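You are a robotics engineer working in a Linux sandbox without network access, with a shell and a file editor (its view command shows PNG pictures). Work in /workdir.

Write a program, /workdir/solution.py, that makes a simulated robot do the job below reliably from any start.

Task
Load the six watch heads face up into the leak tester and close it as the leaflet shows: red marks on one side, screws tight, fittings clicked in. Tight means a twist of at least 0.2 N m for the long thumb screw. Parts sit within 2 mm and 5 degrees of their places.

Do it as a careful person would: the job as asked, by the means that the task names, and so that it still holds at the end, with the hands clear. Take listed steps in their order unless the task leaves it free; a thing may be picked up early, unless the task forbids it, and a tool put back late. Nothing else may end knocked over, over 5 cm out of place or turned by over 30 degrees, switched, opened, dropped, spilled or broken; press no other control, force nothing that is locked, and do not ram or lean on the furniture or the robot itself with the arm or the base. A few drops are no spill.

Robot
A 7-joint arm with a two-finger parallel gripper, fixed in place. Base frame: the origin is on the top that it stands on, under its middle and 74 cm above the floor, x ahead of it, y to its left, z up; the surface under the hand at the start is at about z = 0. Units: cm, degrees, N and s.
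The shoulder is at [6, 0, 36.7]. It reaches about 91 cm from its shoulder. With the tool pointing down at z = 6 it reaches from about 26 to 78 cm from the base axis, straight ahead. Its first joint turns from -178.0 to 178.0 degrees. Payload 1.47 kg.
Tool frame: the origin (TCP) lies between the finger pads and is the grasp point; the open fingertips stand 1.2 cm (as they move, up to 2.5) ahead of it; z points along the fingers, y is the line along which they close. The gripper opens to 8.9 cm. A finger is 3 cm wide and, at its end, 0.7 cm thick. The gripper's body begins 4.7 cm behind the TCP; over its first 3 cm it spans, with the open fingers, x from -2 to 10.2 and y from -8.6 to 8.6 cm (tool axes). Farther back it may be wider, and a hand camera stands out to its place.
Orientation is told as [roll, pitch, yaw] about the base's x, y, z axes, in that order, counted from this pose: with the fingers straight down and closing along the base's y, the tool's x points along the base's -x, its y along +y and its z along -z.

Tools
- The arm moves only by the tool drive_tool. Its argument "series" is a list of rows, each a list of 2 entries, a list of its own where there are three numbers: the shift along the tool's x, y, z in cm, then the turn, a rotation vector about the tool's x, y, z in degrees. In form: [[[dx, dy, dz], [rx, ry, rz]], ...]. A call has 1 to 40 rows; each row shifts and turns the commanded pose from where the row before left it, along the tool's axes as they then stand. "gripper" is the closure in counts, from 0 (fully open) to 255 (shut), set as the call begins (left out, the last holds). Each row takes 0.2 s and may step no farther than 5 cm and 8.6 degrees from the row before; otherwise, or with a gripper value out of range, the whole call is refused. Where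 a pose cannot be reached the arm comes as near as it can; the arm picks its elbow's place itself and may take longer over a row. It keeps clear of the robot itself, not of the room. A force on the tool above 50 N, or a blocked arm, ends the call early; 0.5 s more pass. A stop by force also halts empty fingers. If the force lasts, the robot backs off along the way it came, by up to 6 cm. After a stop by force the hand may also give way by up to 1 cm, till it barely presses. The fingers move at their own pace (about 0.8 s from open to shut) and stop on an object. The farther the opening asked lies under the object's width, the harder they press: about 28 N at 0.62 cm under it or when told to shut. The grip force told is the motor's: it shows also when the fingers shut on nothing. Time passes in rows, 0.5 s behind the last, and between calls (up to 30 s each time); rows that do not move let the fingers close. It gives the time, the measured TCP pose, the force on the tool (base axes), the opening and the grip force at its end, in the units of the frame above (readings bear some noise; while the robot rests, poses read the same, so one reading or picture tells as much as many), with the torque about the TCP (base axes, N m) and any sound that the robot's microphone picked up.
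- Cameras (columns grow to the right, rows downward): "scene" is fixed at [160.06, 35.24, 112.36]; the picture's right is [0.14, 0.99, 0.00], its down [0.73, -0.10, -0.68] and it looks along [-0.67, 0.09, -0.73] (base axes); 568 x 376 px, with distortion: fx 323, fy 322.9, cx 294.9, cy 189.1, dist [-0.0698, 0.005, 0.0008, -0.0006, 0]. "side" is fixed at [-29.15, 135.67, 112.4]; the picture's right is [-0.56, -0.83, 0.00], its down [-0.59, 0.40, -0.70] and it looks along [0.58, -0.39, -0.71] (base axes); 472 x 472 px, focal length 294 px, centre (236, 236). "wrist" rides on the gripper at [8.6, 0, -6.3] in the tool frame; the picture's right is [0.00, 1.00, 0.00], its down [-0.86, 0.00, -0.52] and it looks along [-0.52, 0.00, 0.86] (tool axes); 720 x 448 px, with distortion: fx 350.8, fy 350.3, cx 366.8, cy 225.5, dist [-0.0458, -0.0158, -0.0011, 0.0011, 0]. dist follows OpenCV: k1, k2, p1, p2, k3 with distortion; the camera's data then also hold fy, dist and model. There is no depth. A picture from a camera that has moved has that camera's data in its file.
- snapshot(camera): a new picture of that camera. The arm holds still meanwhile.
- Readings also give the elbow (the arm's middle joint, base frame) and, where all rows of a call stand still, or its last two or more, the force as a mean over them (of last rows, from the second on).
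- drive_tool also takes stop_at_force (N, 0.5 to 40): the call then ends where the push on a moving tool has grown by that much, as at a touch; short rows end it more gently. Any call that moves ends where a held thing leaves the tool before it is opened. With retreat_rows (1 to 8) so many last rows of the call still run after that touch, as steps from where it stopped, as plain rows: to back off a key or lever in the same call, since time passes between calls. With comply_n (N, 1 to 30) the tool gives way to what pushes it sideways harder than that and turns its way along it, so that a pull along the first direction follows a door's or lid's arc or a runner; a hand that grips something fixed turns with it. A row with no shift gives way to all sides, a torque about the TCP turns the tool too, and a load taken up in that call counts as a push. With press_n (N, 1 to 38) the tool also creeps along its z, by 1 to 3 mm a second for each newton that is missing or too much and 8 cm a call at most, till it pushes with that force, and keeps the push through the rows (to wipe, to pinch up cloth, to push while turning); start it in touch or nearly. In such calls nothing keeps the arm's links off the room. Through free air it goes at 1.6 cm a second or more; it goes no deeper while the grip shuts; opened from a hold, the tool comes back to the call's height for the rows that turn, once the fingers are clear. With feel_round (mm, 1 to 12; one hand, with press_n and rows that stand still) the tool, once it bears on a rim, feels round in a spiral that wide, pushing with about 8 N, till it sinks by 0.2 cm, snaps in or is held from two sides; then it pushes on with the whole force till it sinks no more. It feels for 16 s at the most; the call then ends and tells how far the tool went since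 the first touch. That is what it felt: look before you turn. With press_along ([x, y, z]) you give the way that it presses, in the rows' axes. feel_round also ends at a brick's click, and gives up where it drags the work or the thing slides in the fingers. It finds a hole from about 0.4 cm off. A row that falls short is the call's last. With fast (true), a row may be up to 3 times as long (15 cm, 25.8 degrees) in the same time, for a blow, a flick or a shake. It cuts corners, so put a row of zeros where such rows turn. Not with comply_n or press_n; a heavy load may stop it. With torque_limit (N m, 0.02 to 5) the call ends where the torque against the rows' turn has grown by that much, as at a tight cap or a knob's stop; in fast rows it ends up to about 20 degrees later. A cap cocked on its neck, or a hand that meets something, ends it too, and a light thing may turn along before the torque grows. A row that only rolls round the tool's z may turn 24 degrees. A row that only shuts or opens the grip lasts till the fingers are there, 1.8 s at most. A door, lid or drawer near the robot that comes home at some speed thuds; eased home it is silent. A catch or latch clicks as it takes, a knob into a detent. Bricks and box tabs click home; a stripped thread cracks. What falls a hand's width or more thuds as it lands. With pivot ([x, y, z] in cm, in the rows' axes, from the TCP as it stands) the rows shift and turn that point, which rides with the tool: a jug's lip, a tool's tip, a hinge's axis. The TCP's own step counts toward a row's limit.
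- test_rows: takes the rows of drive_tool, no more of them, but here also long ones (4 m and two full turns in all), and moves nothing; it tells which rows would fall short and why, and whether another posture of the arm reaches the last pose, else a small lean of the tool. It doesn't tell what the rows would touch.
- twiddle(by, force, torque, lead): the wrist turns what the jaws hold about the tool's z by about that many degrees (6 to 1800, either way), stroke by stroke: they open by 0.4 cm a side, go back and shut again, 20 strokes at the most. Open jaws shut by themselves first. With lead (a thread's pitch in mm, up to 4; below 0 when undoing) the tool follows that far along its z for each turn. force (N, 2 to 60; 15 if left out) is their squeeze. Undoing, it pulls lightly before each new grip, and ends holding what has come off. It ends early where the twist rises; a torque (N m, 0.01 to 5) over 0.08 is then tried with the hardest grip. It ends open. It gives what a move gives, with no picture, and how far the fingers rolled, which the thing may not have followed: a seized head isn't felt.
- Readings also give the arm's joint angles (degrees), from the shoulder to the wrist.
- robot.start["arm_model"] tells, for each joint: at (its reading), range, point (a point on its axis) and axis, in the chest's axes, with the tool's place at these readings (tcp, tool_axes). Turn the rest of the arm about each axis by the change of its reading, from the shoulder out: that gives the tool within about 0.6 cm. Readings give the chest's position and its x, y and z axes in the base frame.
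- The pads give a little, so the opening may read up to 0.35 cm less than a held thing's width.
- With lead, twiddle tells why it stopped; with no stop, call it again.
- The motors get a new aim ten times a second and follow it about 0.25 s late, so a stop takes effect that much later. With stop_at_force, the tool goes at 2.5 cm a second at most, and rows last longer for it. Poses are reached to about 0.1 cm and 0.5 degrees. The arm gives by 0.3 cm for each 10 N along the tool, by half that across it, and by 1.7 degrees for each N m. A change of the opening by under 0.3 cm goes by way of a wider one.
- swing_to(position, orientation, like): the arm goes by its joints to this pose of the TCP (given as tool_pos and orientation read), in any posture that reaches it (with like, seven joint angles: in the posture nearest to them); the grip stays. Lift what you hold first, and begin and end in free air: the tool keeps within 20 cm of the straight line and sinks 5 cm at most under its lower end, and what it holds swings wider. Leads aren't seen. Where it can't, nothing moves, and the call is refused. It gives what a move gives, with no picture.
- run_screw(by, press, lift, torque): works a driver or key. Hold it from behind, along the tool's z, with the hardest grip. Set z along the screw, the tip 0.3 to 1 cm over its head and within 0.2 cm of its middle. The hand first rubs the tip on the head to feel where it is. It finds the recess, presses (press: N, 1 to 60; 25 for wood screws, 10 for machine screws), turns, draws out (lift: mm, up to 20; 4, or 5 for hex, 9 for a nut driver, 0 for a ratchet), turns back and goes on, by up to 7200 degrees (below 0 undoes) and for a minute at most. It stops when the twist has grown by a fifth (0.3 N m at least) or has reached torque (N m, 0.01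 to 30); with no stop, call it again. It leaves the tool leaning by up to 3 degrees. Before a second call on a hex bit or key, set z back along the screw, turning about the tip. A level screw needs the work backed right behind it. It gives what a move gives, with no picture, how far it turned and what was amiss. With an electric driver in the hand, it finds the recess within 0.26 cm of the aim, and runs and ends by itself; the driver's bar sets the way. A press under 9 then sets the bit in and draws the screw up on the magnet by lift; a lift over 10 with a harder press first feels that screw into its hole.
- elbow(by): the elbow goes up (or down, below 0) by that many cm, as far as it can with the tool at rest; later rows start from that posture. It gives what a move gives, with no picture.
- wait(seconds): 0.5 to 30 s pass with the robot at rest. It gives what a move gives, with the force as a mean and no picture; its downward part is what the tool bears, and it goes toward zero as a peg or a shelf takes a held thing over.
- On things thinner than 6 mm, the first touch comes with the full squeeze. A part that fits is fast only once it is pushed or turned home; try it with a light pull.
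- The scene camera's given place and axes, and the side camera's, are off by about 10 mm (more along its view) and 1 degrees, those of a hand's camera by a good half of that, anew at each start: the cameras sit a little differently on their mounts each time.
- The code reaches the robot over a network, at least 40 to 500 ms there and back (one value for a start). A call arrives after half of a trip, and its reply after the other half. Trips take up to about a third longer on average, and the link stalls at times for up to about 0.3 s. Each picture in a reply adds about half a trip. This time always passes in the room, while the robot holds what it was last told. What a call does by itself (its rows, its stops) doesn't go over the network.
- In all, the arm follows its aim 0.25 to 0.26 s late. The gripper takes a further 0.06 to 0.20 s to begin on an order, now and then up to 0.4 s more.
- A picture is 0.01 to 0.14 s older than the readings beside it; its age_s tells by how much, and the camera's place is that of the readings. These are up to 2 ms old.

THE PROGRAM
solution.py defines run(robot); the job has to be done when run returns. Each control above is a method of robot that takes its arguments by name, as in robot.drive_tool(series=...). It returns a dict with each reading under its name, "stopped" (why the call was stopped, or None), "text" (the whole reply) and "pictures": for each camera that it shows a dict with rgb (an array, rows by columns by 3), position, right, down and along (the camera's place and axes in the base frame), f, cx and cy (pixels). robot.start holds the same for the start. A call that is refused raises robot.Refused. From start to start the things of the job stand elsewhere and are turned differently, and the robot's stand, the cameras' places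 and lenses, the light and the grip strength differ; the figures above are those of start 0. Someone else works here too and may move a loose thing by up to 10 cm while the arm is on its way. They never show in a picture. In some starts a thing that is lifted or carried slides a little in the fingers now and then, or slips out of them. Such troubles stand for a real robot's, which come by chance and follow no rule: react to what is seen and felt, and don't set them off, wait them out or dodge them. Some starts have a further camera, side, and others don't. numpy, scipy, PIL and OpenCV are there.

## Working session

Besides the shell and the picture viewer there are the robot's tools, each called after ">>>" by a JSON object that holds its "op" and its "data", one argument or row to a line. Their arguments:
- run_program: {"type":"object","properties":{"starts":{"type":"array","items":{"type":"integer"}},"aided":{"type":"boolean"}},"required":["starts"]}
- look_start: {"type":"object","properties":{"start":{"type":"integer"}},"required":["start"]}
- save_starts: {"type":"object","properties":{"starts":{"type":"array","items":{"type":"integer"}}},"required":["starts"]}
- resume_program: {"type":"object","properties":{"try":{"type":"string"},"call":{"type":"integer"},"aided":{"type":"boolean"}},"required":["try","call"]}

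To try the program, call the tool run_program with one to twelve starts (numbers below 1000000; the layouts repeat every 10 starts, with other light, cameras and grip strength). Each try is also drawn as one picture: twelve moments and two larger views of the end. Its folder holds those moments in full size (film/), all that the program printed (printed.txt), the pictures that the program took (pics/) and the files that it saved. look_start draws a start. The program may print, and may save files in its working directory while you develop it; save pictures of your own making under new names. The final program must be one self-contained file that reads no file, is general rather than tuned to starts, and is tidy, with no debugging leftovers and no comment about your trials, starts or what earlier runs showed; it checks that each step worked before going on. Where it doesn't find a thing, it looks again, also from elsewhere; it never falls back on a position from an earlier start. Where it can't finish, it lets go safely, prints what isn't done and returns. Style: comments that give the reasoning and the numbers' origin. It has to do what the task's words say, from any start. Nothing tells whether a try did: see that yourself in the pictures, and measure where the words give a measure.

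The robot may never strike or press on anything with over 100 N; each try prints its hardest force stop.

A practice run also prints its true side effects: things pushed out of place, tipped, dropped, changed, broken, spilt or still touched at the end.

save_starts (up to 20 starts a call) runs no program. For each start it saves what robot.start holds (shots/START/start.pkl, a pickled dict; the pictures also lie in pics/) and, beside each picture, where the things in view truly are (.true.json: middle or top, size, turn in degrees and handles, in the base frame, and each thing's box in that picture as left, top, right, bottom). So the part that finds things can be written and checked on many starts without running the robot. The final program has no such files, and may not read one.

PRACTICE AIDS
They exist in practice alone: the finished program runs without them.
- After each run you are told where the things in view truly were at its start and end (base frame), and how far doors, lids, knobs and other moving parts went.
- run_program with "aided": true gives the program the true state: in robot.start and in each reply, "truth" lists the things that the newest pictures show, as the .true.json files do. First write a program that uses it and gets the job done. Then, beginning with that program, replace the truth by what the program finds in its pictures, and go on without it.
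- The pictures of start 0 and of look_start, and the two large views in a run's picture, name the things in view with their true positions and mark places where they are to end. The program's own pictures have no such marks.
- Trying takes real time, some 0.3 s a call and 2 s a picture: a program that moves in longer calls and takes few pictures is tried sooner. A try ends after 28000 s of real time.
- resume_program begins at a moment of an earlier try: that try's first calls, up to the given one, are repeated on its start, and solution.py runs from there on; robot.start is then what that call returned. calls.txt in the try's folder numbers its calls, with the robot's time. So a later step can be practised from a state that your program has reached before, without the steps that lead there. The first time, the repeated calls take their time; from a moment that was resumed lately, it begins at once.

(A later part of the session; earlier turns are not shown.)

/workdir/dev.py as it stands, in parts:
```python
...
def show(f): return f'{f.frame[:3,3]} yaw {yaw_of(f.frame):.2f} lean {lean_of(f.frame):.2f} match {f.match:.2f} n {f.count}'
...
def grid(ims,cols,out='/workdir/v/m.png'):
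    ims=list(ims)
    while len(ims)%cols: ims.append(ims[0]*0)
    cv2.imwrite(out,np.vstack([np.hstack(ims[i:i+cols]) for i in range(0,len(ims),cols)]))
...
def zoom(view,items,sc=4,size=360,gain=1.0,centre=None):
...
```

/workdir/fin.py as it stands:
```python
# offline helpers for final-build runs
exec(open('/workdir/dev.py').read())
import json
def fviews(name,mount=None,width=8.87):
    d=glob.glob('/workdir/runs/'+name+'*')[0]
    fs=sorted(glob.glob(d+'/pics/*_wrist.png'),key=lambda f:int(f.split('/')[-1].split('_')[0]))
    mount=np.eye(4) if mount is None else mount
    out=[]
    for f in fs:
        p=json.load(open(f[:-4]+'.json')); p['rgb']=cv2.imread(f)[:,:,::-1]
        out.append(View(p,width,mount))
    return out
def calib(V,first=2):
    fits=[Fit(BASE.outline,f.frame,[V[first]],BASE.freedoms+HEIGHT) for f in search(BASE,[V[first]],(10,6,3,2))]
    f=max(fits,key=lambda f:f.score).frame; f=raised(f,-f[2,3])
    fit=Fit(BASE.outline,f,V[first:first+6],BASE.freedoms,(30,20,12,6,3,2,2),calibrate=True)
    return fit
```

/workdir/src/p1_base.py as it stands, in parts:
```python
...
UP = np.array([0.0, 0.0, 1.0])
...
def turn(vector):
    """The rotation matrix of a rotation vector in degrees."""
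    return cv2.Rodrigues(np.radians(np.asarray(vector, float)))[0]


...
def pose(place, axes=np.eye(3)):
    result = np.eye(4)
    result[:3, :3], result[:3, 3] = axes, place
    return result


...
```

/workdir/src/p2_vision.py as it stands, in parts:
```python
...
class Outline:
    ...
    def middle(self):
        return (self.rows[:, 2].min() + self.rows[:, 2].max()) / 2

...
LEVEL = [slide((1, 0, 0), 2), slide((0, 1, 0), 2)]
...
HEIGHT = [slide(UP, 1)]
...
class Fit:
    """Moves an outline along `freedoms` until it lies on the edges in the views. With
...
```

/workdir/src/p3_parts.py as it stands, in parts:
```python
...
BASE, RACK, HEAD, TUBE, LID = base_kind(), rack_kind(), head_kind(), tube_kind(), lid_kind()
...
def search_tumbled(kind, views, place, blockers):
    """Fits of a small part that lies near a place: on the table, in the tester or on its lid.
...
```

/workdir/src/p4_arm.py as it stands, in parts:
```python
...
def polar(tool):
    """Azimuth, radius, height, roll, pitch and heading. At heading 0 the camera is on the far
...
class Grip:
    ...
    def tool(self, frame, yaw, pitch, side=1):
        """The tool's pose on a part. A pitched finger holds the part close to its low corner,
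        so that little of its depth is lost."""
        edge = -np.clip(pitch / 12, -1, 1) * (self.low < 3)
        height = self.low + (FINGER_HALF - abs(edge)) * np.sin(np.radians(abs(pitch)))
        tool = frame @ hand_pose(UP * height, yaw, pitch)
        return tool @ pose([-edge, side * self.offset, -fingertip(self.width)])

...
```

View /workdir/v/m1.png

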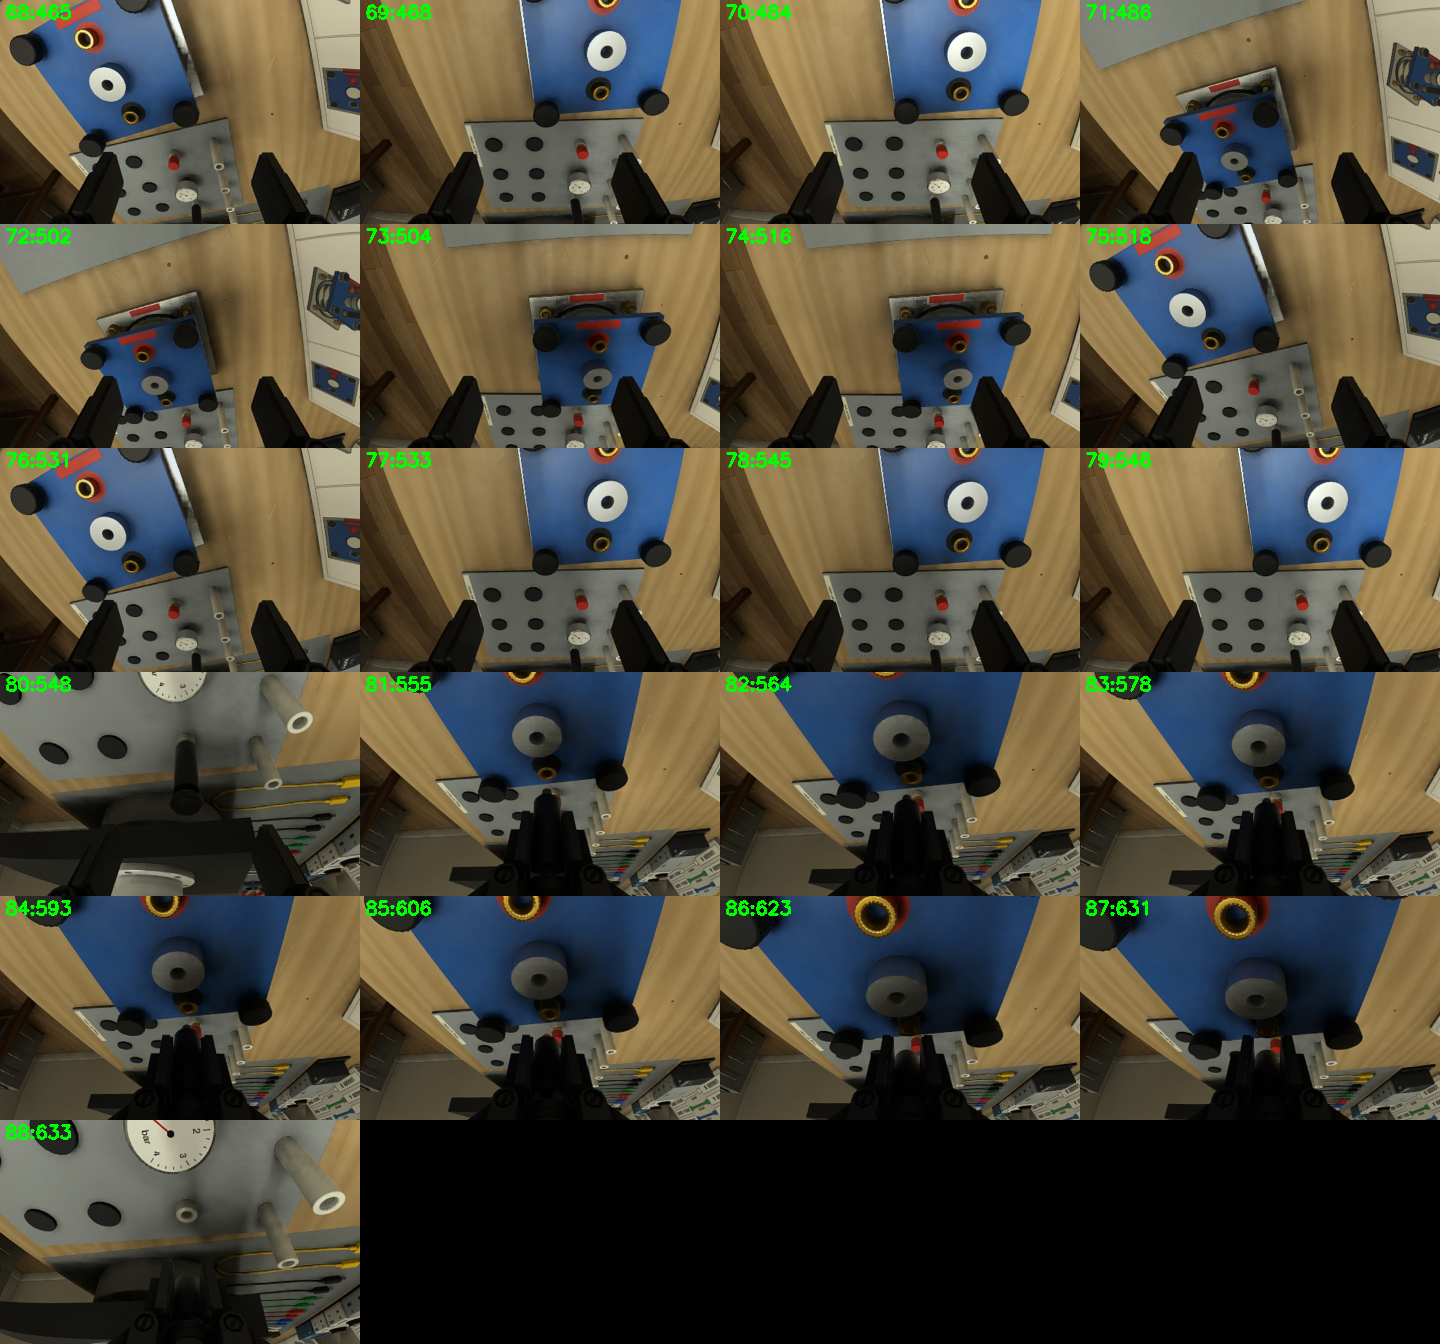

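View /workdir/v/m2.png

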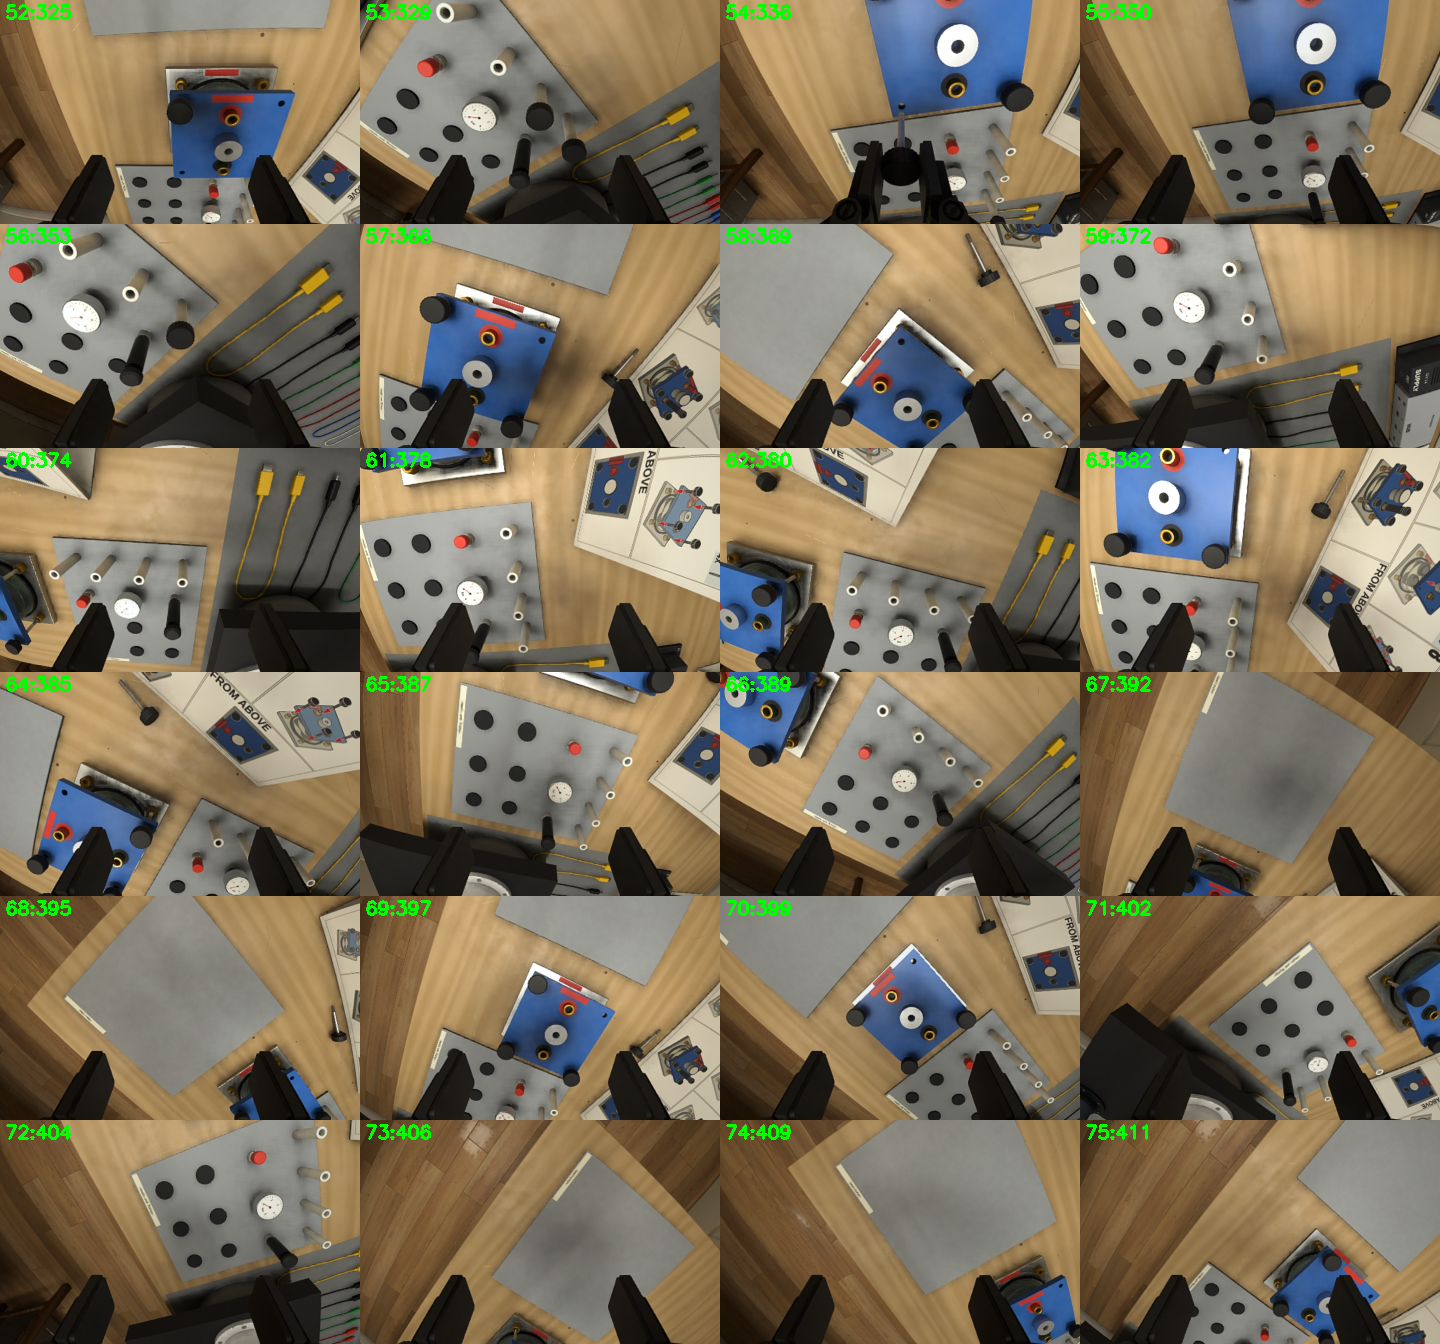

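```bash
cd /workdir && cat src/p2_vision.py && cat dev.py
```

```text
# ----------------------------------------------------------------------------------------
# Outlines, and laying them over pictures
# ----------------------------------------------------------------------------------------

# Mixes of red, green and blue. An edge is told by the mix that falls from inside to outside.
LIGHT = np.array([1, 1, 1]) / 3
RED = np.array([1.0, -1, 0])
DEEP_RED = np.array([0.5, -1, 0])               # also tells red in shadow from lit wood
BLUE = np.array([-1.0, 0, 1])
SMOKY = np.array([-1.2, 0.8, -0.15])            # greener and darker
CREAM = np.array([0.7, 0.7, -0.7])              # yellower and lighter
# Cream is only yellower than steel that glares. This weight outdoes the black seal close by.
YELLOW = np.array([3.0, 3, -6])
BRASS = np.array([0.3, 0.3, -1])
ANY = np.zeros(3)                               # any change of colour will do
# The side of a rim that shows to a camera over it. From under it, the other side shows.
ALL, NEAR, FAR = 0, 1, -1


class Outline:
    """The edges of a part in its own frame: z up, the origin under its middle."""

    def __init__(self):
        self.rows = np.zeros((0, 13))           # point, normal, tangent, mix, side
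        self.flanks = []                        # cylinders on the axis whose sides show as edges
        self.solids = []                        # upright cylinders that hide what is behind

    def _add(self, points, normals, mix, side):
        n = len(points)
        self.rows = np.vstack([self.rows, np.c_[points, normals, np.cross(UP, normals),
                                                np.tile(mix, (n, 1)), np.full(n, side)]])
        return self

    def rim(self, centre, radius, mix, side=ALL, count=48):
        normals = np.array([on_circle(1, a) for a in np.arange(count) * 360 / count])
        return self._add(centre + radius * normals, normals, mix, side)

    def box(self, centre, half_x, half_y, mix, side=ALL, count=20):
        half = np.array([half_x, half_y, 0])
        for normal in np.array([[1, 0, 0], [0, 1, 0], [-1, 0, 0], [0, -1, 0]]):
            along = np.linspace(-0.85, 0.85, count)[:, None] * np.cross(UP, normal)
            self._add(centre + (normal + along) * half, np.tile(normal, (count, 1)), mix, side)
        return self

    def post(self, radius, low, high, mix, count=48):
        """A cylinder of one colour on the part's axis: only its silhouette shows."""
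        self.rim(UP * high, radius, mix, FAR, count).rim(UP * low, radius, mix, NEAR, count)
        return self.flank(radius, low, high, mix).solid(0, 0, radius, low, high)

    def flank(self, radius, low, high, mix):
        self.flanks.append((radius, low, high, mix))
        return self

    def solid(self, x, y, radius, low, high):
        self.solids.append((x, y, radius, low, high))
        return self

    def middle(self):
        return (self.rows[:, 2].min() + self.rows[:, 2].max()) / 2

    def seen_from(self, eye):
        """The rows that show from a point of the part's frame. Marks on its top blur together
        unless they are seen from 15 degrees over it."""
        rays = unit(eye - self.rows[:, :3])
        facing = np.sum(rays * self.rows[:, 3:6], axis=1) * np.sign(rays[:, 2])
        side = self.rows[:, 12]
        rows = [self.rows[np.where(side == ALL, rays[:, 2] > 0.25, facing * side > 0.02)]]
        distance = np.hypot(eye[0], eye[1])
        for radius, low, high, mix in self.flanks:
            count = int(7 * (high - low) * distance / np.hypot(distance, eye[2] - high))
            for sign in (1, -1) if distance > 2 * radius and count > 1 else ():
                angle = np.arctan2(eye[1], eye[0]) + sign * np.arccos(radius / distance)
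                normal = on_circle(1, np.degrees(angle))
                rows.append(np.c_[normal * radius + np.linspace(UP * (low + 0.1),
                                                                UP * (high - 0.1), count),
                                  np.tile(np.r_[normal, UP, mix, ALL], (count, 1))])
        rows = np.vstack(rows)
        return rows[~hidden(rows[:, :3], eye, self.solids, -0.03)]

    def drawn(self, frame, eye, project):
        """The rows that show of a part in this frame, where `project` puts them in a picture,
        and the outward directions across the edges there."""
        rows = self.seen_from(carry(inverse(frame), eye))
        pixels, outward, along = [
            project(carry(frame, rows[:, :3] + 0.01 * step))
            for step in (0, rows[:, 3:6] - rows[:, 12:] * UP, rows[:, 6:9])]
        across = unit((along - pixels)[:, ::-1] * (1, -1) + 1e-9)
        return rows, pixels, across * np.sign(np.sum(across * (outward - pixels), axis=1))[:, None]


def hidden(points, eye, solids, margin):
    """Which points lie behind one of the upright cylinders (x, y, radius, low, high)."""
    result = np.zeros(len(points), bool)
    ray = eye - points
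    for x, y, radius, low, high in solids:
        enter, leave = np.sort([(z - points[:, 2]) / ray[:, 2] for z in (low + 0.02, high - 0.02)],
                               axis=0)
        offset = (x, y) - points[:, :2]
        nearest = np.sum(offset * ray[:, :2], axis=1) / (np.sum(ray[:, :2] ** 2, axis=1) + 1e-9)
        nearest = np.clip(nearest, np.maximum(enter, 0), np.maximum(leave, 0))
        miss = np.linalg.norm(offset - nearest[:, None] * ray[:, :2], axis=1)
        result |= (leave > 0) & (miss < radius + margin)
    return result


class View:
    """A picture of the hand camera. `mount` is the camera's true pose within its told one; all
    views share this one array, so that the calibration also corrects earlier views."""

    def __init__(self, picture, width, mount):
        self.rgb = picture["rgb"].astype(np.float32)
        self.lens = picture
        axes = np.array([picture["right"], picture["down"], picture["along"]]).T
        self.told = pose(picture["position"], Rotation.from_matrix(axes).as_matrix())
        self.tool = self.told @ inverse(CAMERA)
        self.mount = mount
        self.width = width

    @property
    def camera(self):
        return self.told @ self.mount

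    def project(self, points, camera=None):
        """Pixels of base-frame points; far outside the picture for what is out of view."""
        local = carry(inverse(self.camera if camera is None else camera), points)
        depth = np.maximum(local[..., 2], 1e-3)
        x, y = local[..., 0] / depth, local[..., 1] / depth
        r2 = x * x + y * y
        k1, k2, p1, p2, k3 = self.lens["dist"]
        gain = 1 + r2 * (k1 + r2 * (k2 + r2 * k3))
        u = self.lens["f"] * (x * gain + 2 * p1 * x * y + p2 * (r2 + 2 * x * x))
        v = self.lens["fy"] * (y * gain + p1 * (r2 + 2 * y * y) + 2 * p2 * x * y)
        pixels = np.stack([u + self.lens["cx"], v + self.lens["cy"]], axis=-1)
        pixels[r2 > 2.2] = -1000                # past the corners the lens formula folds back
        return pixels

    def free(self):
        """255 where the fingers do not cover the picture."""
        mask = np.zeros(self.rgb.shape[:2], np.uint8)
        mask[4:-4, 4:-4] = 255
        for side, profile in itertools.product((1, -1), (
                [(-0.05, -0.05), (0.95, -0.05), (-0.05, 4), (1.1, 4)],
                [(-0.05, 3), (2.0, 3), (-0.05, 5.5), (2.8, 5.5)])):
            corners = self.project(carry(self.tool, finger_outline(self.width, side, profile)))
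            hull = cv2.convexHull(corners[corners[:, 0] > -999].astype(np.int32))
            if hull is not None:
                cv2.fillConvexPoly(mask, hull, 0)
        return cv2.erode(mask, np.ones((5, 5), np.uint8))

    def sample(self, pixels, image=None, method=cv2.INTER_LINEAR):
        pixels = pixels.astype(np.float32)
        return cv2.remap(self.rgb if image is None else image,
                         pixels[..., 0], pixels[..., 1], method)

    def edges(self, outline, frame, reach, blockers):
        """Searches `reach` pixels across each edge of the outline for the steepest fall of its
        colour mix. Gives the points, where they were seen, the search's direction, and how
        many points were in view."""
        eye = self.camera[:3, 3]
        rows, pixels, across = outline.drawn(frame, eye, self.project)
        shows = ~hidden(carry(frame, rows[:, :3]), eye, blockers, 0.15)
        if len(rows):
            shows &= self.sample(pixels[None], self.free())[0] == 255
        rows, pixels, across = rows[shows], pixels[shows], across[shows]
        if not len(rows):
            return rows[:, :3], pixels, pixels, 0
        steps = np.arange(-reach - 2, reach + 2.01, 0.25)
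        profile = self.sample(pixels[:, None] + steps[:, None] * across[:, None],
                              method=cv2.INTER_CUBIC)
        slope = 4 * gaussian_filter1d(profile, 2.5, axis=1, order=1)     # levels per pixel
        mix = rows[:, None, 9:12]
        fall = np.where(mix.any(axis=2), -np.sum(slope * mix, axis=2),
                        np.linalg.norm(slope, axis=2) / 1.7)
        fall = np.where((mix == CREAM).all(axis=2), np.maximum(fall, -slope @ YELLOW), fall)
        fall *= 1 - 0.4 * (steps / (reach + 2)) ** 2                     # nearer edges first
        best = np.argmax(fall[:, 8:-8], axis=1) + 8
        before, peak, after = [fall[np.arange(len(best)), best + k] for k in (-1, 0, 1)]
        found = (peak >= before) & (peak >= after) & (peak > 3)          # grain stays under 3
        bend = np.minimum(before - 2 * peak + after, -1e-6)
        offset = steps[best] + 0.125 * (before - after) / bend           # the parabola's top
        seen = pixels + offset[:, None] * across
        return rows[found, :3], seen[found], across[found], len(rows)


def slide(direction, spread):
    """A way in which a fit may move a part, scaled to how far it is likely to."""
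    return np.r_[np.asarray(direction) * spread, 0, 0, 0]


def swivel(axis, spread, lever=np.zeros(3)):
    """The same for a turn; `lever` runs from the pivot to the part's origin."""
    return np.r_[np.cross(np.radians(axis * spread), lever), axis * spread]


def nudged(frame, twist):
    return pose(frame[:3, 3] + twist[:3], turn(twist[3:]) @ frame[:3, :3])


LEVEL = [slide((1, 0, 0), 2), slide((0, 1, 0), 2)]
SPIN = [swivel(UP, 10)]
HEIGHT = [slide(UP, 1)]
LEAN = [swivel(axis, 5) for axis in np.eye(3)[:2]]


class Fit:
    """Moves an outline along `freedoms` until it lies on the edges in the views. With
    `calibrate`, the camera's mount is fitted too. `match` is the share of the points in view
    that end within a pixel of an edge; `count` is the number of points in view. `score` is
    the match marked down for few points, which can fit by chance. `evidence`, hits less
    misses, tells which of several outlines explains more of the pictures."""

    def __init__(self, outline, frame, views, freedoms, reaches=(6, 3, 2), blockers=(),
                 calibrate=False):
        twists = np.array(freedoms).reshape(-1, 6)
        mount = views[0].mount
        first_mount = mount.copy()

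        def state(x):
            # The data sheet has the mount off by about 0.6 cm and 0.6 degrees.
            return (nudged(frame, x[:len(twists)] @ twists),
                    nudged(first_mount, 0.6 * x[len(twists):]) if calibrate else first_mount)

        def misses(x):
            part, camera = state(x)
            return np.concatenate([
                np.sum((view.project(carry(part, points), view.told @ camera) - seen) * across, 1)
                for view, (points, seen, across, _) in zip(views, edges)])

        x = np.zeros(len(twists) + 6 * calibrate)
        for reach in reaches:
            edges = [view.edges(outline, state(x)[0], reach, blockers) for view in views]
            for _ in range(4 if len(x) else 0):
                # Gauss-Newton with Cauchy weights. Neighbouring points err together, so each
                # counts as good to a pixel only, against the freedoms' likely spread.
                miss = misses(x)
                slopes = np.array([(misses(x + 1e-3 * e) - miss) / 1e-3 for e in np.eye(len(x))])
                weighted = slopes / (1 + (miss / max(0.4, reach / 4)) ** 2)
                x -= np.linalg.solve(weighted @ slopes.T + np.eye(len(x)), weighted @ miss + x)
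            mount[:] = state(x)[1]
        self.frame = state(x)[0]
        self.count = sum(edge[3] for edge in edges)
        # The outlines are good to 0.5 mm, which is more than a pixel from close up.
        distance = min(np.linalg.norm((view.camera - self.frame)[:3, 3]) for view in views)
        slack = max(1, 0.07 * views[0].lens["f"] / distance)
        hits = np.sum(np.abs(misses(x)) < slack)
        self.match, self.score = hits / max(self.count, 1), hits / (self.count + 20)
        self.evidence = hits - (self.count - hits)


def ring_places(views, height, rings, limit):
    """The likeliest places of a round part. Each view is laid flat on the plane at `height`,
    where the part's rings (radius, colour mix) are true circles. A place scores by the share
    of them along which the mix falls outward, averaged over the views that show it."""
    cell = 0.15
    eyes = np.array([view.camera[:2, 3] for view in views])
    xs, ys = [np.arange(eyes[:, k].min() - 42, eyes[:, k].max() + 42, cell) for k in (0, 1)]
    grid = np.dstack(np.meshgrid(xs, ys) + (np.full((len(ys), len(xs)), height),))
    total, cover = np.zeros((2,) + grid.shape[:2], np.float32)
    for view in views:
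        pixels = view.project(grid)
        shows = (view.sample(pixels, view.free()) == 255).astype(np.float32)
        shows *= np.linalg.norm(grid - view.camera[:3, 3], axis=2) < 60  # too coarse beyond
        flat = cv2.GaussianBlur(view.sample(pixels), (0, 0), 1.0)
        for radius, mix in rings:
            span = np.arange(-int(radius / cell) - 3, int(radius / cell) + 4) * cell
            offsets = np.meshgrid(span, span)
            distance = np.hypot(*offsets) + 1e-6
            band = np.exp(-((distance - radius) / cell) ** 2)
            band /= band.sum() * len(rings)
            tone = flat @ mix.astype(np.float32)
            slopes = [cv2.Sobel(tone, -1, 1 - k, k, scale=1 / 8) for k in (0, 1)]
            weight = shows / np.sqrt(slopes[0] ** 2 + slopes[1] ** 2 + 3 ** 2)
            for slope, offset in zip(slopes, offsets):
                total -= cv2.filter2D(slope * weight, -1, band * offset / distance)
            cover += cv2.filter2D(shows, -1, band)
    score = total / (cover + 0.4)               # a place barely seen must not win by chance
    places = []
    for _ in range(limit):
        row, column = np.unravel_index(np.argmax(score), score.shape)
        if score[row, column] < 0.25:
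            break
        places.append(grid[row, column])
        cv2.circle(score, (int(column), int(row)), int(1.5 * rings[0][0] / cell), 0, -1)
    return places


def edge_field(flat, mix):
    """For each cell of a picture a complex number, up to 1 long, that points the way in which
    the mix falls. For ANY the two ways across an edge are made one, by doubling the angle."""
    slopes = cv2.Sobel(flat, -1, 1, 0, scale=1 / 8) + 1j * cv2.Sobel(flat, -1, 0, 1, scale=1 / 8)
    if mix.any():
        fall = -slopes @ mix.astype(np.float32)
        return fall / np.sqrt(np.abs(fall) ** 2 + 3 ** 2)
    return np.sum(slopes ** 2, axis=2) / np.sum(np.abs(slopes) ** 2 + 3 ** 2, axis=2)


def likely_poses(outline, frames, view, limit):
    """The likeliest poses of a part within 15 cm of where `frames` try out its attitudes. The
    view is laid flat on the plane through the outline's middle, where a shift of the part is
    a shift of its picture, so that each attitude is tried at all places at once."""
    cell, size, border = 0.2, 150, 40
    eye, middle = view.camera[:3, 3], carry(frames[0], UP * outline.middle())
    span = (np.arange(size + 2 * border) - size // 2 - border) * cell
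    pixels = view.project(middle + np.dstack(np.meshgrid(span, span, 0)))
    shows = view.sample(pixels, view.free()) == 255
    flat = cv2.GaussianBlur(view.sample(pixels), (0, 0), 1.0)

    def flatten(points):
        on_plane = eye + (points - eye) * (middle[2] - eye[2]) / (points[:, 2:] - eye[2])
        return (on_plane - middle)[:, :2] / cell + border

    fields, scores = {}, np.zeros((len(frames), size, size), np.float32)
    for frame, score in zip(frames, scores):
        rows, cells, across = [every[::2] for every in outline.drawn(frame, eye, flatten)]
        cells = np.clip(np.rint(cells).astype(int), 0, 2 * border)
        for mix, (x, y), way in zip(map(tuple, rows[:, 9:12]), cells, across @ (1, -1j)):
            if mix not in fields:
                fields[mix] = edge_field(flat, np.array(mix)) * shows
            weight = np.complex64(way if any(mix) else way ** 2) / (len(rows) + 10)
            score += (fields[mix][y:y + size, x:x + size] * weight).real
    best, poses = scores.max(axis=0), []
    for _ in range(limit):
        y, x = np.unravel_index(np.argmax(best), best.shape)
        shift = np.array([x - size // 2, y - size // 2, 0]) * cell
        poses.append(shifted(frames[np.argmax(scores[:, y, x])], shift))
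        cv2.circle(best, (int(x), int(y)), 4, 0, -1)
    return poses


import pickle,glob,time
exec(''.join(open(f).read() for f in sorted(glob.glob('/workdir/src/p[0-9]*.py'))))
def note(*a): pass
np.set_printoptions(suppress=True,precision=3,linewidth=160)
def loadviews(d,mount=None):
    mount=np.eye(4) if mount is None else mount
    S=[pickle.load(open(f,'rb')) for f in sorted(glob.glob(d+'/s[0-9]*.pkl'))]
    return [View(s['pic'],s['w'],mount) for s in S]
def show(f): return f'{f.frame[:3,3]} yaw {yaw_of(f.frame):.2f} lean {lean_of(f.frame):.2f} match {f.match:.2f} n {f.count}'
def overlay(view,items,sc=2,crop=None,blockers=()):
    im=cv2.resize(view.rgb[:,:,::-1].astype(np.uint8),None,fx=sc,fy=sc,interpolation=cv2.INTER_CUBIC)
    allq=[]
    for o,fr in items:
        rows=o.seen_from(carry(inverse(fr),view.camera[:3,3])); q=view.project(carry(fr,rows[:,:3])); allq.append(q[q[:,0]>-999])
        for p in ((q+.5)*sc-.5): cv2.circle(im,(int(round(p[0])),int(round(p[1]))),1,(255,0,255),-1)
        pts,seen,ac,n=view.edges(o,fr,2,blockers)
        for p in ((seen+.5)*sc-.5): cv2.circle(im,(int(round(p[0])),int(round(p[1]))),1,(0,255,0),-1)
    if crop:
        c=(np.vstack(allq).mean(0)*sc).astype(int); c=np.clip(c,crop//2,np.array(im.shape[1::-1])-crop//2)
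        im=im[c[1]-crop//2:c[1]+crop//2,c[0]-crop//2:c[0]+crop//2]
    return im
def grid(ims,cols,out='/workdir/v/m.png'):
    ims=list(ims)
    while len(ims)%cols: ims.append(ims[0]*0)
    cv2.imwrite(out,np.vstack([np.hstack(ims[i:i+cols]) for i in range(0,len(ims),cols)]))
def rundir(n): return glob.glob('/workdir/runs/%03d_*'%n)[0]
def state(n,k=None):
    return pickle.load(open(sorted(glob.glob(rundir(n)+'/state%s.pkl'%('*' if k is None else '%02d'%k)))[-1],'rb'))
def rv(n,i,mount=None):
    s=pickle.load(open(f'{rundir(n)}/s{i:04d}.pkl','rb')); return View(s['pic'],s['w'],state(n)['st']['mount'] if mount is None else mount)
def zoom(view,items,sc=4,size=360,gain=1.0,centre=None):
    v=View(view.lens,view.width,view.mount)
    c=view.project(np.array([items[0][1][:3,3]+UP*1 if centre is None else centre]))[0]
    M=np.array([[sc,0,size/2-sc*c[0]],[0,sc,size/2-sc*c[1]]])
    im=cv2.warpAffine((255*(view.rgb[:,:,::-1]/255)**(1/gain)).astype(np.uint8),M,(size,size),flags=cv2.INTER_CUBIC)
    for o,fr in items:
        rows=o.seen_from(carry(inverse(fr),view.camera[:3,3])); q=view.project(carry(fr,rows[:,:3]))
        for p in (q-c)*sc+size/2:
            if abs(p).max()<5000: cv2.circle(im,(int(round(p[0])),int(round(p[1]))),1,(255,0,255),-1)
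        pts,seen,ac,n=view.edges(o,fr,2,())
        for p in (seen-c)*sc+size/2: cv2.circle(im,(int(round(p[0])),int(round(p[1]))),1,(0,255,0),-1)
    return im
import re
def rd(name): return sorted(glob.glob('/workdir/runs/%s*'%name))[-1]
def st_of(d,k=None): return pickle.load(open(sorted(glob.glob(d+'/state%s.pkl'%('*' if k is None else '%02d'%k)))[-1],'rb'))
def view_of(d,i,mount=None):
    s=pickle.load(open(f'{d}/s{i:04d}.pkl','rb')); return View(s['pic'],s['w'],st_of(d)['st']['mount'] if mount is None else mount)
def helds(d):
    """(kind, view, frame before the fit, call) for each first in-hand look"""
    kinds={k.name:k for k in KINDS}; out=[]; first=False
    for l in open(d+'/log.txt'):
        l=l.strip()
        if re.fullmatch(r'\d+ snap',l): last=int(l.split()[0])
        m=re.match(r'# spot (.*) <',l)
        if m and m.group(1) in kinds: kind=kinds[m.group(1)]; first=True
        m=re.match(r'# held <\[([^]]*)\] y(\S+) .*> \[([^]]*)\]',l)
        if m and first:
            first=False; v=view_of(d,last); p=np.array(m.group(1).split(),float); dd=np.array(m.group(3).split(),float)
            ac=v.tool[:3,1]; p=p-dd@np.array([np.cross(ac,UP),ac,UP])
            out.append((kind,v,upright(p,float(m.group(2))),last))
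    return out
```

```bash
cd /workdir && cat src/p3_parts.py
```

```text
# ----------------------------------------------------------------------------------------
# The parts. Their sizes were measured from close pictures, to about 0.2 mm.
# ----------------------------------------------------------------------------------------

TRAY = 0.6                                      # the trays' top
FLOOR = 1.2                                     # the top of the tester's base plate
CORNERS = [(5.4, 5.4), (-5.4, -5.4), (5.4, -5.4), (-5.4, 5.4)]      # screws, crosswise
BUSH_TOP = 2.35                                 # the threaded bushes that take the screws
POCKETS = [on_circle(2.87, angle, 0.3) for angle in (90, 210, 330)]  # in a rack's frame
RACK_STEP = 1.8                                 # a rack's hub carries the next rack this high
TUBE_HEIGHT = 5.0
LID_UNDER, LID_TOP = 0.6, 1.6                   # the lid's plate, over its spigot's end


class Kind:
    """What is known of one kind of part.
    rest: the height of its foot in the tray. solids: (x, y, radius, top) cylinders round it.
    rings: (height over its foot, [(radius, mix)]) by which it is searched for.
    marks: points whose `mark_mix` is highest at the right yaw, which repeats by `period`."""

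    def __init__(self, name, number, rest, outline, rings, solids, marks=(), mark_mix=None,
                 period=None):
        self.name, self.number, self.rest, self.outline = name, number, rest, outline
        self.rings, self.solids = rings, solids
        self.marks, self.mark_mix, self.period = np.array(marks), mark_mix, period
        self.freedoms = LEVEL + (SPIN if period else [])
        self.bare = outline                     # its outline when it hangs in the hand
        self.body = None                        # the same from any side, if it can tumble


def plug():
    """The brass stub with which each fitting begins."""
    outline = Outline().rim(np.zeros(3), 0.35, BRASS, NEAR, 16)
    return outline.flank(0.37, 0, 0.9, BRASS).solid(0, 0, 0.37, 0, 0.9)


def base_kind():
    """Its frame has the red mark on the -x side, as the lid's has."""
    outline = Outline().box((0, 0, FLOOR), 7.45, 7.45, BLUE, FAR)
    outline.box((-6.85, 0, FLOOR), 0.43, 2.2, RED, count=8)
    outline.rim((0, 0, 1.78), 5.68, LIGHT, NEAR, 90).rim((0, 0, FLOOR), 5.68, LIGHT, FAR, 90)
    outline.rim((0, 0, 1.78), 6.07, -LIGHT, FAR, 90).rim((0, 0, FLOOR), 6.07, -LIGHT, NEAR, 90)
    for x, y in CORNERS:
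        outline.rim((x, y, BUSH_TOP), 0.76, -BLUE, FAR, 20).solid(x, y, 0.76, FLOOR, BUSH_TOP)
    marks = [(-6.85, y, FLOOR) for y in np.linspace(-2.2, 2.2, 9)]
    solids = [(0, 0, 7.5, FLOOR)] + [(x, y, radius, top) for x, y in CORNERS
                                     for radius, top in ((0.8, BUSH_TOP), (2.4, FLOOR))]
    return Kind("tester base", 1, 0, outline, (1.5, [(5.6, LIGHT), (6.15, -LIGHT)]),
                solids, marks, RED, 360)


def rack_kind():
    """Its three-cornered socket is turned like the base's peg at the same yaw."""
    outline = Outline().rim((0, 0, 0.3), 5.04, CREAM, count=120).solid(0, 0, 0.8, 0.3, 2.2)
    marks = []
    for pocket in POCKETS:
        outline.rim(pocket, 1.99, LIGHT, FAR)   # the shaded inner wall of a pocket
        marks += [pocket + on_circle(2.04, angle, 0.1) for angle in range(0, 360, 12)]
    return Kind("watch rack", 2, TRAY, outline, (0.3, [(5.04, CREAM)]),
                [(0, 0, 5.05, 0.3), (0, 0, 0.8, 2.4)], marks, -LIGHT, 120)


def head_kind():
    """The orange ring shows only on the face."""
    outline = Outline().rim((0, 0, 1.03), 1.69, RED).rim((0, 0, 1.03), 1.455, -RED)
    kind = Kind("watch head", 6, 1.05, outline.post(1.925, 0.1, 0.89, -LIGHT),
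                (1.03, [(1.75, RED), (1.4, -RED)]), [(0, 0, 1.95, 1.05)])
    kind.body = outline
    return kind


def tube_kind():
    outline = Outline().rim((0, 0, 0), 5.2, -SMOKY, FAR, 120).rim((0, 0, 0), 5.6, SMOKY, NEAR, 120)
    outline.rim((0, 0, TUBE_HEIGHT), 5.6, SMOKY, FAR, 120)
    outline.rim((0, 0, TUBE_HEIGHT), 5.2, -SMOKY, NEAR, 120)
    outline.flank(5.6, 0, TUBE_HEIGHT, SMOKY)
    return Kind("chamber tube", 1, TRAY, outline, (TUBE_HEIGHT, [(5.6, SMOKY)]),
                [(0, 0, 5.6, TUBE_HEIGHT)])


def lid_kind():
    outline = Outline().box((0, 0, LID_TOP), 6.59, 6.59, BLUE, FAR, 30)
    outline.box((0, 0, LID_UNDER), 6.59, 6.59, BLUE, NEAR, 30)
    outline.box((-6.0, 0, LID_TOP), 0.45, 2.2, RED, count=8)
    outline.rim((0, 0, 3.2), 1.61, -BLUE, FAR).solid(0, 0, 1.6, LID_TOP, 3.2)
    for x, y in CORNERS:
        outline.rim((x, y, LID_TOP), 0.35, -BLUE, count=12)
    for x in (-4, 4):
        outline.rim((x, 0, LID_TOP), 1.29, -BLUE, count=30).solid(x, 0, 0.76, LID_TOP, 2.6)
    marks = [(-6.0, y, LID_TOP) for y in np.linspace(-2.2, 2.2, 9)]
    solids = [(0, 0, 7.0, LID_TOP), (0, 0, 1.6, 3.2), (-4, 0, 0.8, 2.6), (4, 0, 0.8, 2.6)]
    solids += [(0.88 * x, 0.88 * y, 2.6, LID_TOP) for x, y in CORNERS]
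    return Kind("lid", 1, TRAY, outline, (3.2, [(1.61, -BLUE)]), solids, marks, RED, 360)


def screw_kind():
    """From the side, the gleam along the steel shank shows better than the shank's edges."""
    outline, bare, body = [Outline().post(1.26, 6.0, 7.0, -LIGHT) for _ in range(3)]
    kind = Kind("thumb screw", 4, 0.8, outline, (6.8, [(1.3, -LIGHT)]), [(0, 0, 1.3, 7.1)])
    kind.bare = bare.flank(0.29, 0, 4.5, ANY).rim((0, 0, 0), 0.29, ANY, NEAR, 24)
    kind.body = body.post(0.28, 0, 1.4, -LIGHT, 12).flank(0.1, 1.4, 5.4, LIGHT)
    kind.body.solid(0, 0, 0.6, 5.5, 6.0)
    return kind


def pump_kind():
    outline, bare = [Outline().rim((0, 0, 1.2), 0.98, ANY, NEAR).flank(1.0, 1.2, 6.3, ANY)
                     .solid(0, 0, 1.18, 7.1, 7.6) for _ in range(2)]
    outline.rim((0, 0, 7.58), 1.18, -LIGHT, FAR)
    kind = Kind("hand pump", 1, 0.8, outline, (7.5, [(1.2, -LIGHT)]), [(0, 0, 1.2, 7.9)])
    kind.bare = bare                            # in the hand its cap is black on black
    kind.body = plug().post(0.97, 1.1, 6.3, -LIGHT, 36).post(1.18, 7.2, 7.75, -LIGHT, 36)
    return kind


def valve_kind():
    outline = Outline().post(0.855, 1.56, 2.86, DEEP_RED)
    kind = Kind("bleed valve", 1, 0.8, outline, (2.6, [(0.9, RED)]), [(0, 0, 0.9, 2.9)])
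    kind.body = plug().post(0.62, 0.9, 1.56, BRASS, 16).post(0.855, 1.56, 2.86, DEEP_RED)
    return kind


def gauge_kind():
    """The needle's hub counts as much as the dial's edge, which a gleaming bezel can hide."""
    outline, body = [part.rim((0, 0, 3.18), 1.905, LIGHT).rim((0, 0, 3.18), 0.155, -LIGHT)
                     for part in (Outline(), plug())]
    kind = Kind("pressure gauge", 1, 0.8, outline, (3.18, [(1.95, LIGHT)]), [(0, 0, 2.1, 3.2)])
    kind.body = body.post(0.65, 0.9, 1.5, BRASS, 32).post(2.05, 1.7, 3.1, ANY)
    return kind


BASE, RACK, HEAD, TUBE, LID = base_kind(), rack_kind(), head_kind(), tube_kind(), lid_kind()
SCREW, PUMP, VALVE, GAUGE = screw_kind(), pump_kind(), valve_kind(), gauge_kind()
KINDS = (RACK, HEAD, TUBE, LID, SCREW, PUMP, VALVE, GAUGE)


def best_turn(kind, frame, views):
    """The frame turned about its axis, to 2 degrees, so that the part's marks show best."""
    if not kind.period:
        return frame
    frames = [spun(frame, yaw) for yaw in range(0, kind.period, 2)]
    points = np.array([carry(frame, kind.marks) for frame in frames])
    score = np.zeros(len(frames))
    for view in views:
        pixels = view.project(points)
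        shows = view.sample(pixels, view.free()) == 255
        if shows.any():
            tone = view.sample(pixels) @ kind.mark_mix
            score += np.sum((tone - np.median(tone[shows])) * shows, axis=1)
    return frames[np.argmax(score)]


def search(kind, views, reaches=(6, 3, 2)):
    """Fits of the kind's outline at its likeliest places in the views, the best first."""
    height, rings = kind.rings
    fits = []
    for place in ring_places(views, kind.rest + height, rings, kind.number + 4):
        frame = best_turn(kind, pose(place - UP * height), views)
        fits.append(Fit(kind.outline, frame, views, kind.freedoms, reaches))
    return sorted(fits, key=lambda fit: -fit.score)


def resting_poses(kind, view, place):
    """Where a part may have come to rest the right way up: nearly level, on the table or on
    anything up to the lid; a large one also steeply against something near the place."""
    height, rings = kind.rings
    for rest in np.arange(0, 8, 1.5):
        for middle in ring_places([view], rest + height, rings, kind.number + 2):
            yield pose(middle - UP * height)
    for lean in () if kind.body else range(20, 71, 10):
        foot = np.r_[place[:2], TRAY + kind.solids[0][2] * np.sin(np.radians(lean))]
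        frames = [spun(leaning(foot, toward, lean, 0), yaw) for toward in range(0, 360, 15)
                  for yaw in (range(0, 90, 10) if kind is LID else (0,))]
        yield from likely_poses(kind.outline, frames, view, kind.number + 1)


def search_fallen(kind, views, place):
    """Fits of a part in those poses, first in one view and then in all. Seen edge on, a flat
    part would fit any straight line."""
    freedoms = kind.freedoms + HEIGHT + LEAN
    fits = []
    for view in views:
        for frame in resting_poses(kind, view, place):
            fit = Fit(kind.outline, best_turn(kind, frame, [view]), [view], freedoms, (10, 6, 3, 2))
            if fit.score > 0.3 and unit((view.camera - fit.frame)[:3, 3]) @ fit.frame[:3, 2] > 0.3:
                frame = best_turn(kind, fit.frame, [view])
                fits.append(Fit(kind.outline, frame, views, freedoms, (15, 10, 6, 3, 2)))
    return fits


def fit_tumbled(kind, frame, views, reaches, blockers):
    """Fits a small part whichever way it lies, and also turned end for end."""
    middle = kind.body.middle()
    fits = []
    for start in (frame, frame @ pose(2 * middle * UP, turn((0, 180, 0)))):
        swivels = [swivel(start[:3, k], 10, -middle * start[:3, 2]) for k in (0, 1)]
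        fits.append(Fit(kind.body, start, views, LEVEL + HEIGHT + swivels, reaches, blockers))
    fit = max(fits, key=lambda fit: fit.evidence)
    toward = np.degrees(np.arctan2(fit.frame[1, 2], fit.frame[0, 2]))
    fit.frame = leaning(fit.frame[:3, 3], toward, lean_of(fit.frame), 0)
    return fit


def search_tumbled(kind, views, place, blockers):
    """Fits of a small part that lies near a place: on the table, in the tester or on its lid.
    From one attitude to the next, the part's ends move by 0.7 cm at most."""
    middle = kind.body.middle()
    step = 10 if middle > 2 else 20
    attitudes = [(toward, lean) for lean in range(0, 181, step) for toward in
                 np.linspace(0, 360, int(360 / step * np.sin(np.radians(lean))) + 2)[1:]]
    fits = []
    for view, height in itertools.product(views, (1, 4, 8)):
        frames = [leaning(np.r_[place[:2], height], *attitude, middle) for attitude in attitudes]
        for frame in likely_poses(kind.body, frames, view, kind.number + 4):
            fit = fit_tumbled(kind, frame, [view], (6, 3, 2), blockers)
            if fit.score > 0.3:
                fits.append(fit_tumbled(kind, fit.frame, views, (15, 10, 6, 3, 2), blockers))
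    return fits
```

```bash
cd /workdir && cat > t31.py <<'EOF'
exec(open('/workdir/fin.py').read())
V=fviews('040_start112'); 
for first in (1,2,3):
    try:
        c=calib(V,first); print(first,show(c))
        if c.match>0.7: break
        V[0].mount[:]=np.eye(4)
    except Exception as e: print(first,e)
def tow(f): return np.degrees(np.arctan2(f[1,2],f[0,2]))
ims=[]
for a in (38,43,48,53,58,63,68,73,78):
    vs=V[a:a+2]
    cam=vs[0].camera; place=cam[:3,3]+cam[:3,2]*(cam[2,3]-1)/-cam[2,2]
    fits=sorted(search_tumbled(HEAD,vs,place,[]),key=lambda f:-f.evidence)
    f=fits[0]; print(a,show(f),'toward',round(tow(f.frame)),'ev',f.evidence)
    for reaches in ((3,2),):
        st=f.frame@pose(2*HEAD.body.middle()*UP,turn((0,180,0)))
        g=Fit(HEAD.body,st,vs,LEVEL+HEIGHT,(3,2)); print('    flipped',show(g),g.evidence)
    if a+2<len(V): print('    hover',polar(V[a+2].tool), 'toolx', V[a+2].tool[:3,0], 'y',V[a+2].tool[:3,1])
    ims+=[zoom(v,[(HEAD.body,f.frame)],4,300,1.6) for v in V[a:a+3]]
grid(ims[:15],6)
EOF
python3 t31.py
```

```text
1 [ 33.936 -36.016   0.   ] yaw 0.02 lean 0.00 match 0.98 n 1850
38 [ 62.182 -46.638   1.77 ] yaw 171.73 lean 158.13 match 0.95 n 85 toward 172 ev 77
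    flipped [ 61.81  -46.584   0.836] yaw 171.73 lean 21.87 match 0.29 n 275 -115
    hover [-39.815  71.741   8.868  -0.332  49.567  -2.472] toolx [ 0.48  -0.436  0.761] y [-0.67  -0.743 -0.004]
43 [ 31.298 -37.417   3.258] yaw -170.55 lean 1.09 match 0.96 n 228 toward -171 ev 210
    flipped [ 31.292 -37.431   4.289] yaw -170.55 lean 178.91 match 0.97 n 80 76
    hover [-58.501  59.413   9.852  -0.009  30.289  91.902] toolx [0.721 0.475 0.504] y [ 0.551 -0.835 -0.   ]
48 [ 31.318 -37.536   3.355] yaw 150.80 lean 1.06 match 0.98 n 210 toward 151 ev 200
    flipped [ 31.305 -37.487   4.329] yaw 150.80 lean 178.94 match 0.96 n 75 69
    hover [-65.158  55.431   8.76    0.457  50.171 119.211] toolx [0.376 0.519 0.768] y [ 0.806 -0.592  0.005]
53 [ 31.336 -37.483   3.296] yaw 161.14 lean 1.19 match 0.97 n 225 toward 161 ev 211
    flipped [ 31.322 -37.443   4.279] yaw 161.14 lean 178.81 match 0.93 n 86 74
    hover [-64.807  54.216   8.861   0.551  50.151 111.123] toolx [0.443 0.463 0.768] y [ 0.718 -0.696  0.006]
58 [ 31.327 -37.523   3.322] yaw 143.38 lean 0.83 match 0.96 n 223 toward 143 ev 203
    flipped [ 31.325 -37.493   4.319] yaw 143.38 lean 179.17 match 0.93 n 82 70
    hover [-63.873  53.144   8.922  -0.014  45.065   0.295] toolx [ 0.314 -0.633  0.708] y [-0.895 -0.445 -0.   ]
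63 [ 31.28  -37.417   3.243] yaw 124.03 lean 0.44 match 0.98 n 134 toward 124 ev 128
    flipped [ 31.292 -37.431   4.29 ] yaw 124.03 lean 179.56 match 0.96 n 53 49
    hover [-60.08   59.57    8.901  -0.192  45.112 108.694] toolx [0.467 0.529 0.708] y [ 0.752 -0.659 -0.002]
68 [ 31.313 -37.478   3.317] yaw 161.72 lean 0.93 match 0.97 n 231 toward 162 ev 215
    flipped [ 31.333 -37.5     4.372] yaw 161.72 lean 179.07 match 1.00 n 76 76
    hover [-55.587  58.038   8.865  -0.409  49.79    2.55 ] toolx [ 0.388 -0.516  0.764] y [-0.796 -0.606 -0.005]
73 [ 31.327 -37.539   3.354] yaw 151.99 lean 1.37 match 0.96 n 235 toward 152 ev 217
    flipped [ 31.311 -37.48    4.321] yaw 151.99 lean 178.63 match 0.95 n 86 78
    hover [-65.67   54.04    8.855   0.187  49.786 118.101] toolx [0.394 0.512 0.764] y [ 0.791 -0.612  0.002]
78 [ 31.323 -37.493   3.301] yaw 142.03 lean 0.76 match 0.98 n 226 toward 142 ev 218
    flipped [ 31.321 -37.454   4.281] yaw 142.03 lean 179.24 match 0.94 n 86 76
```

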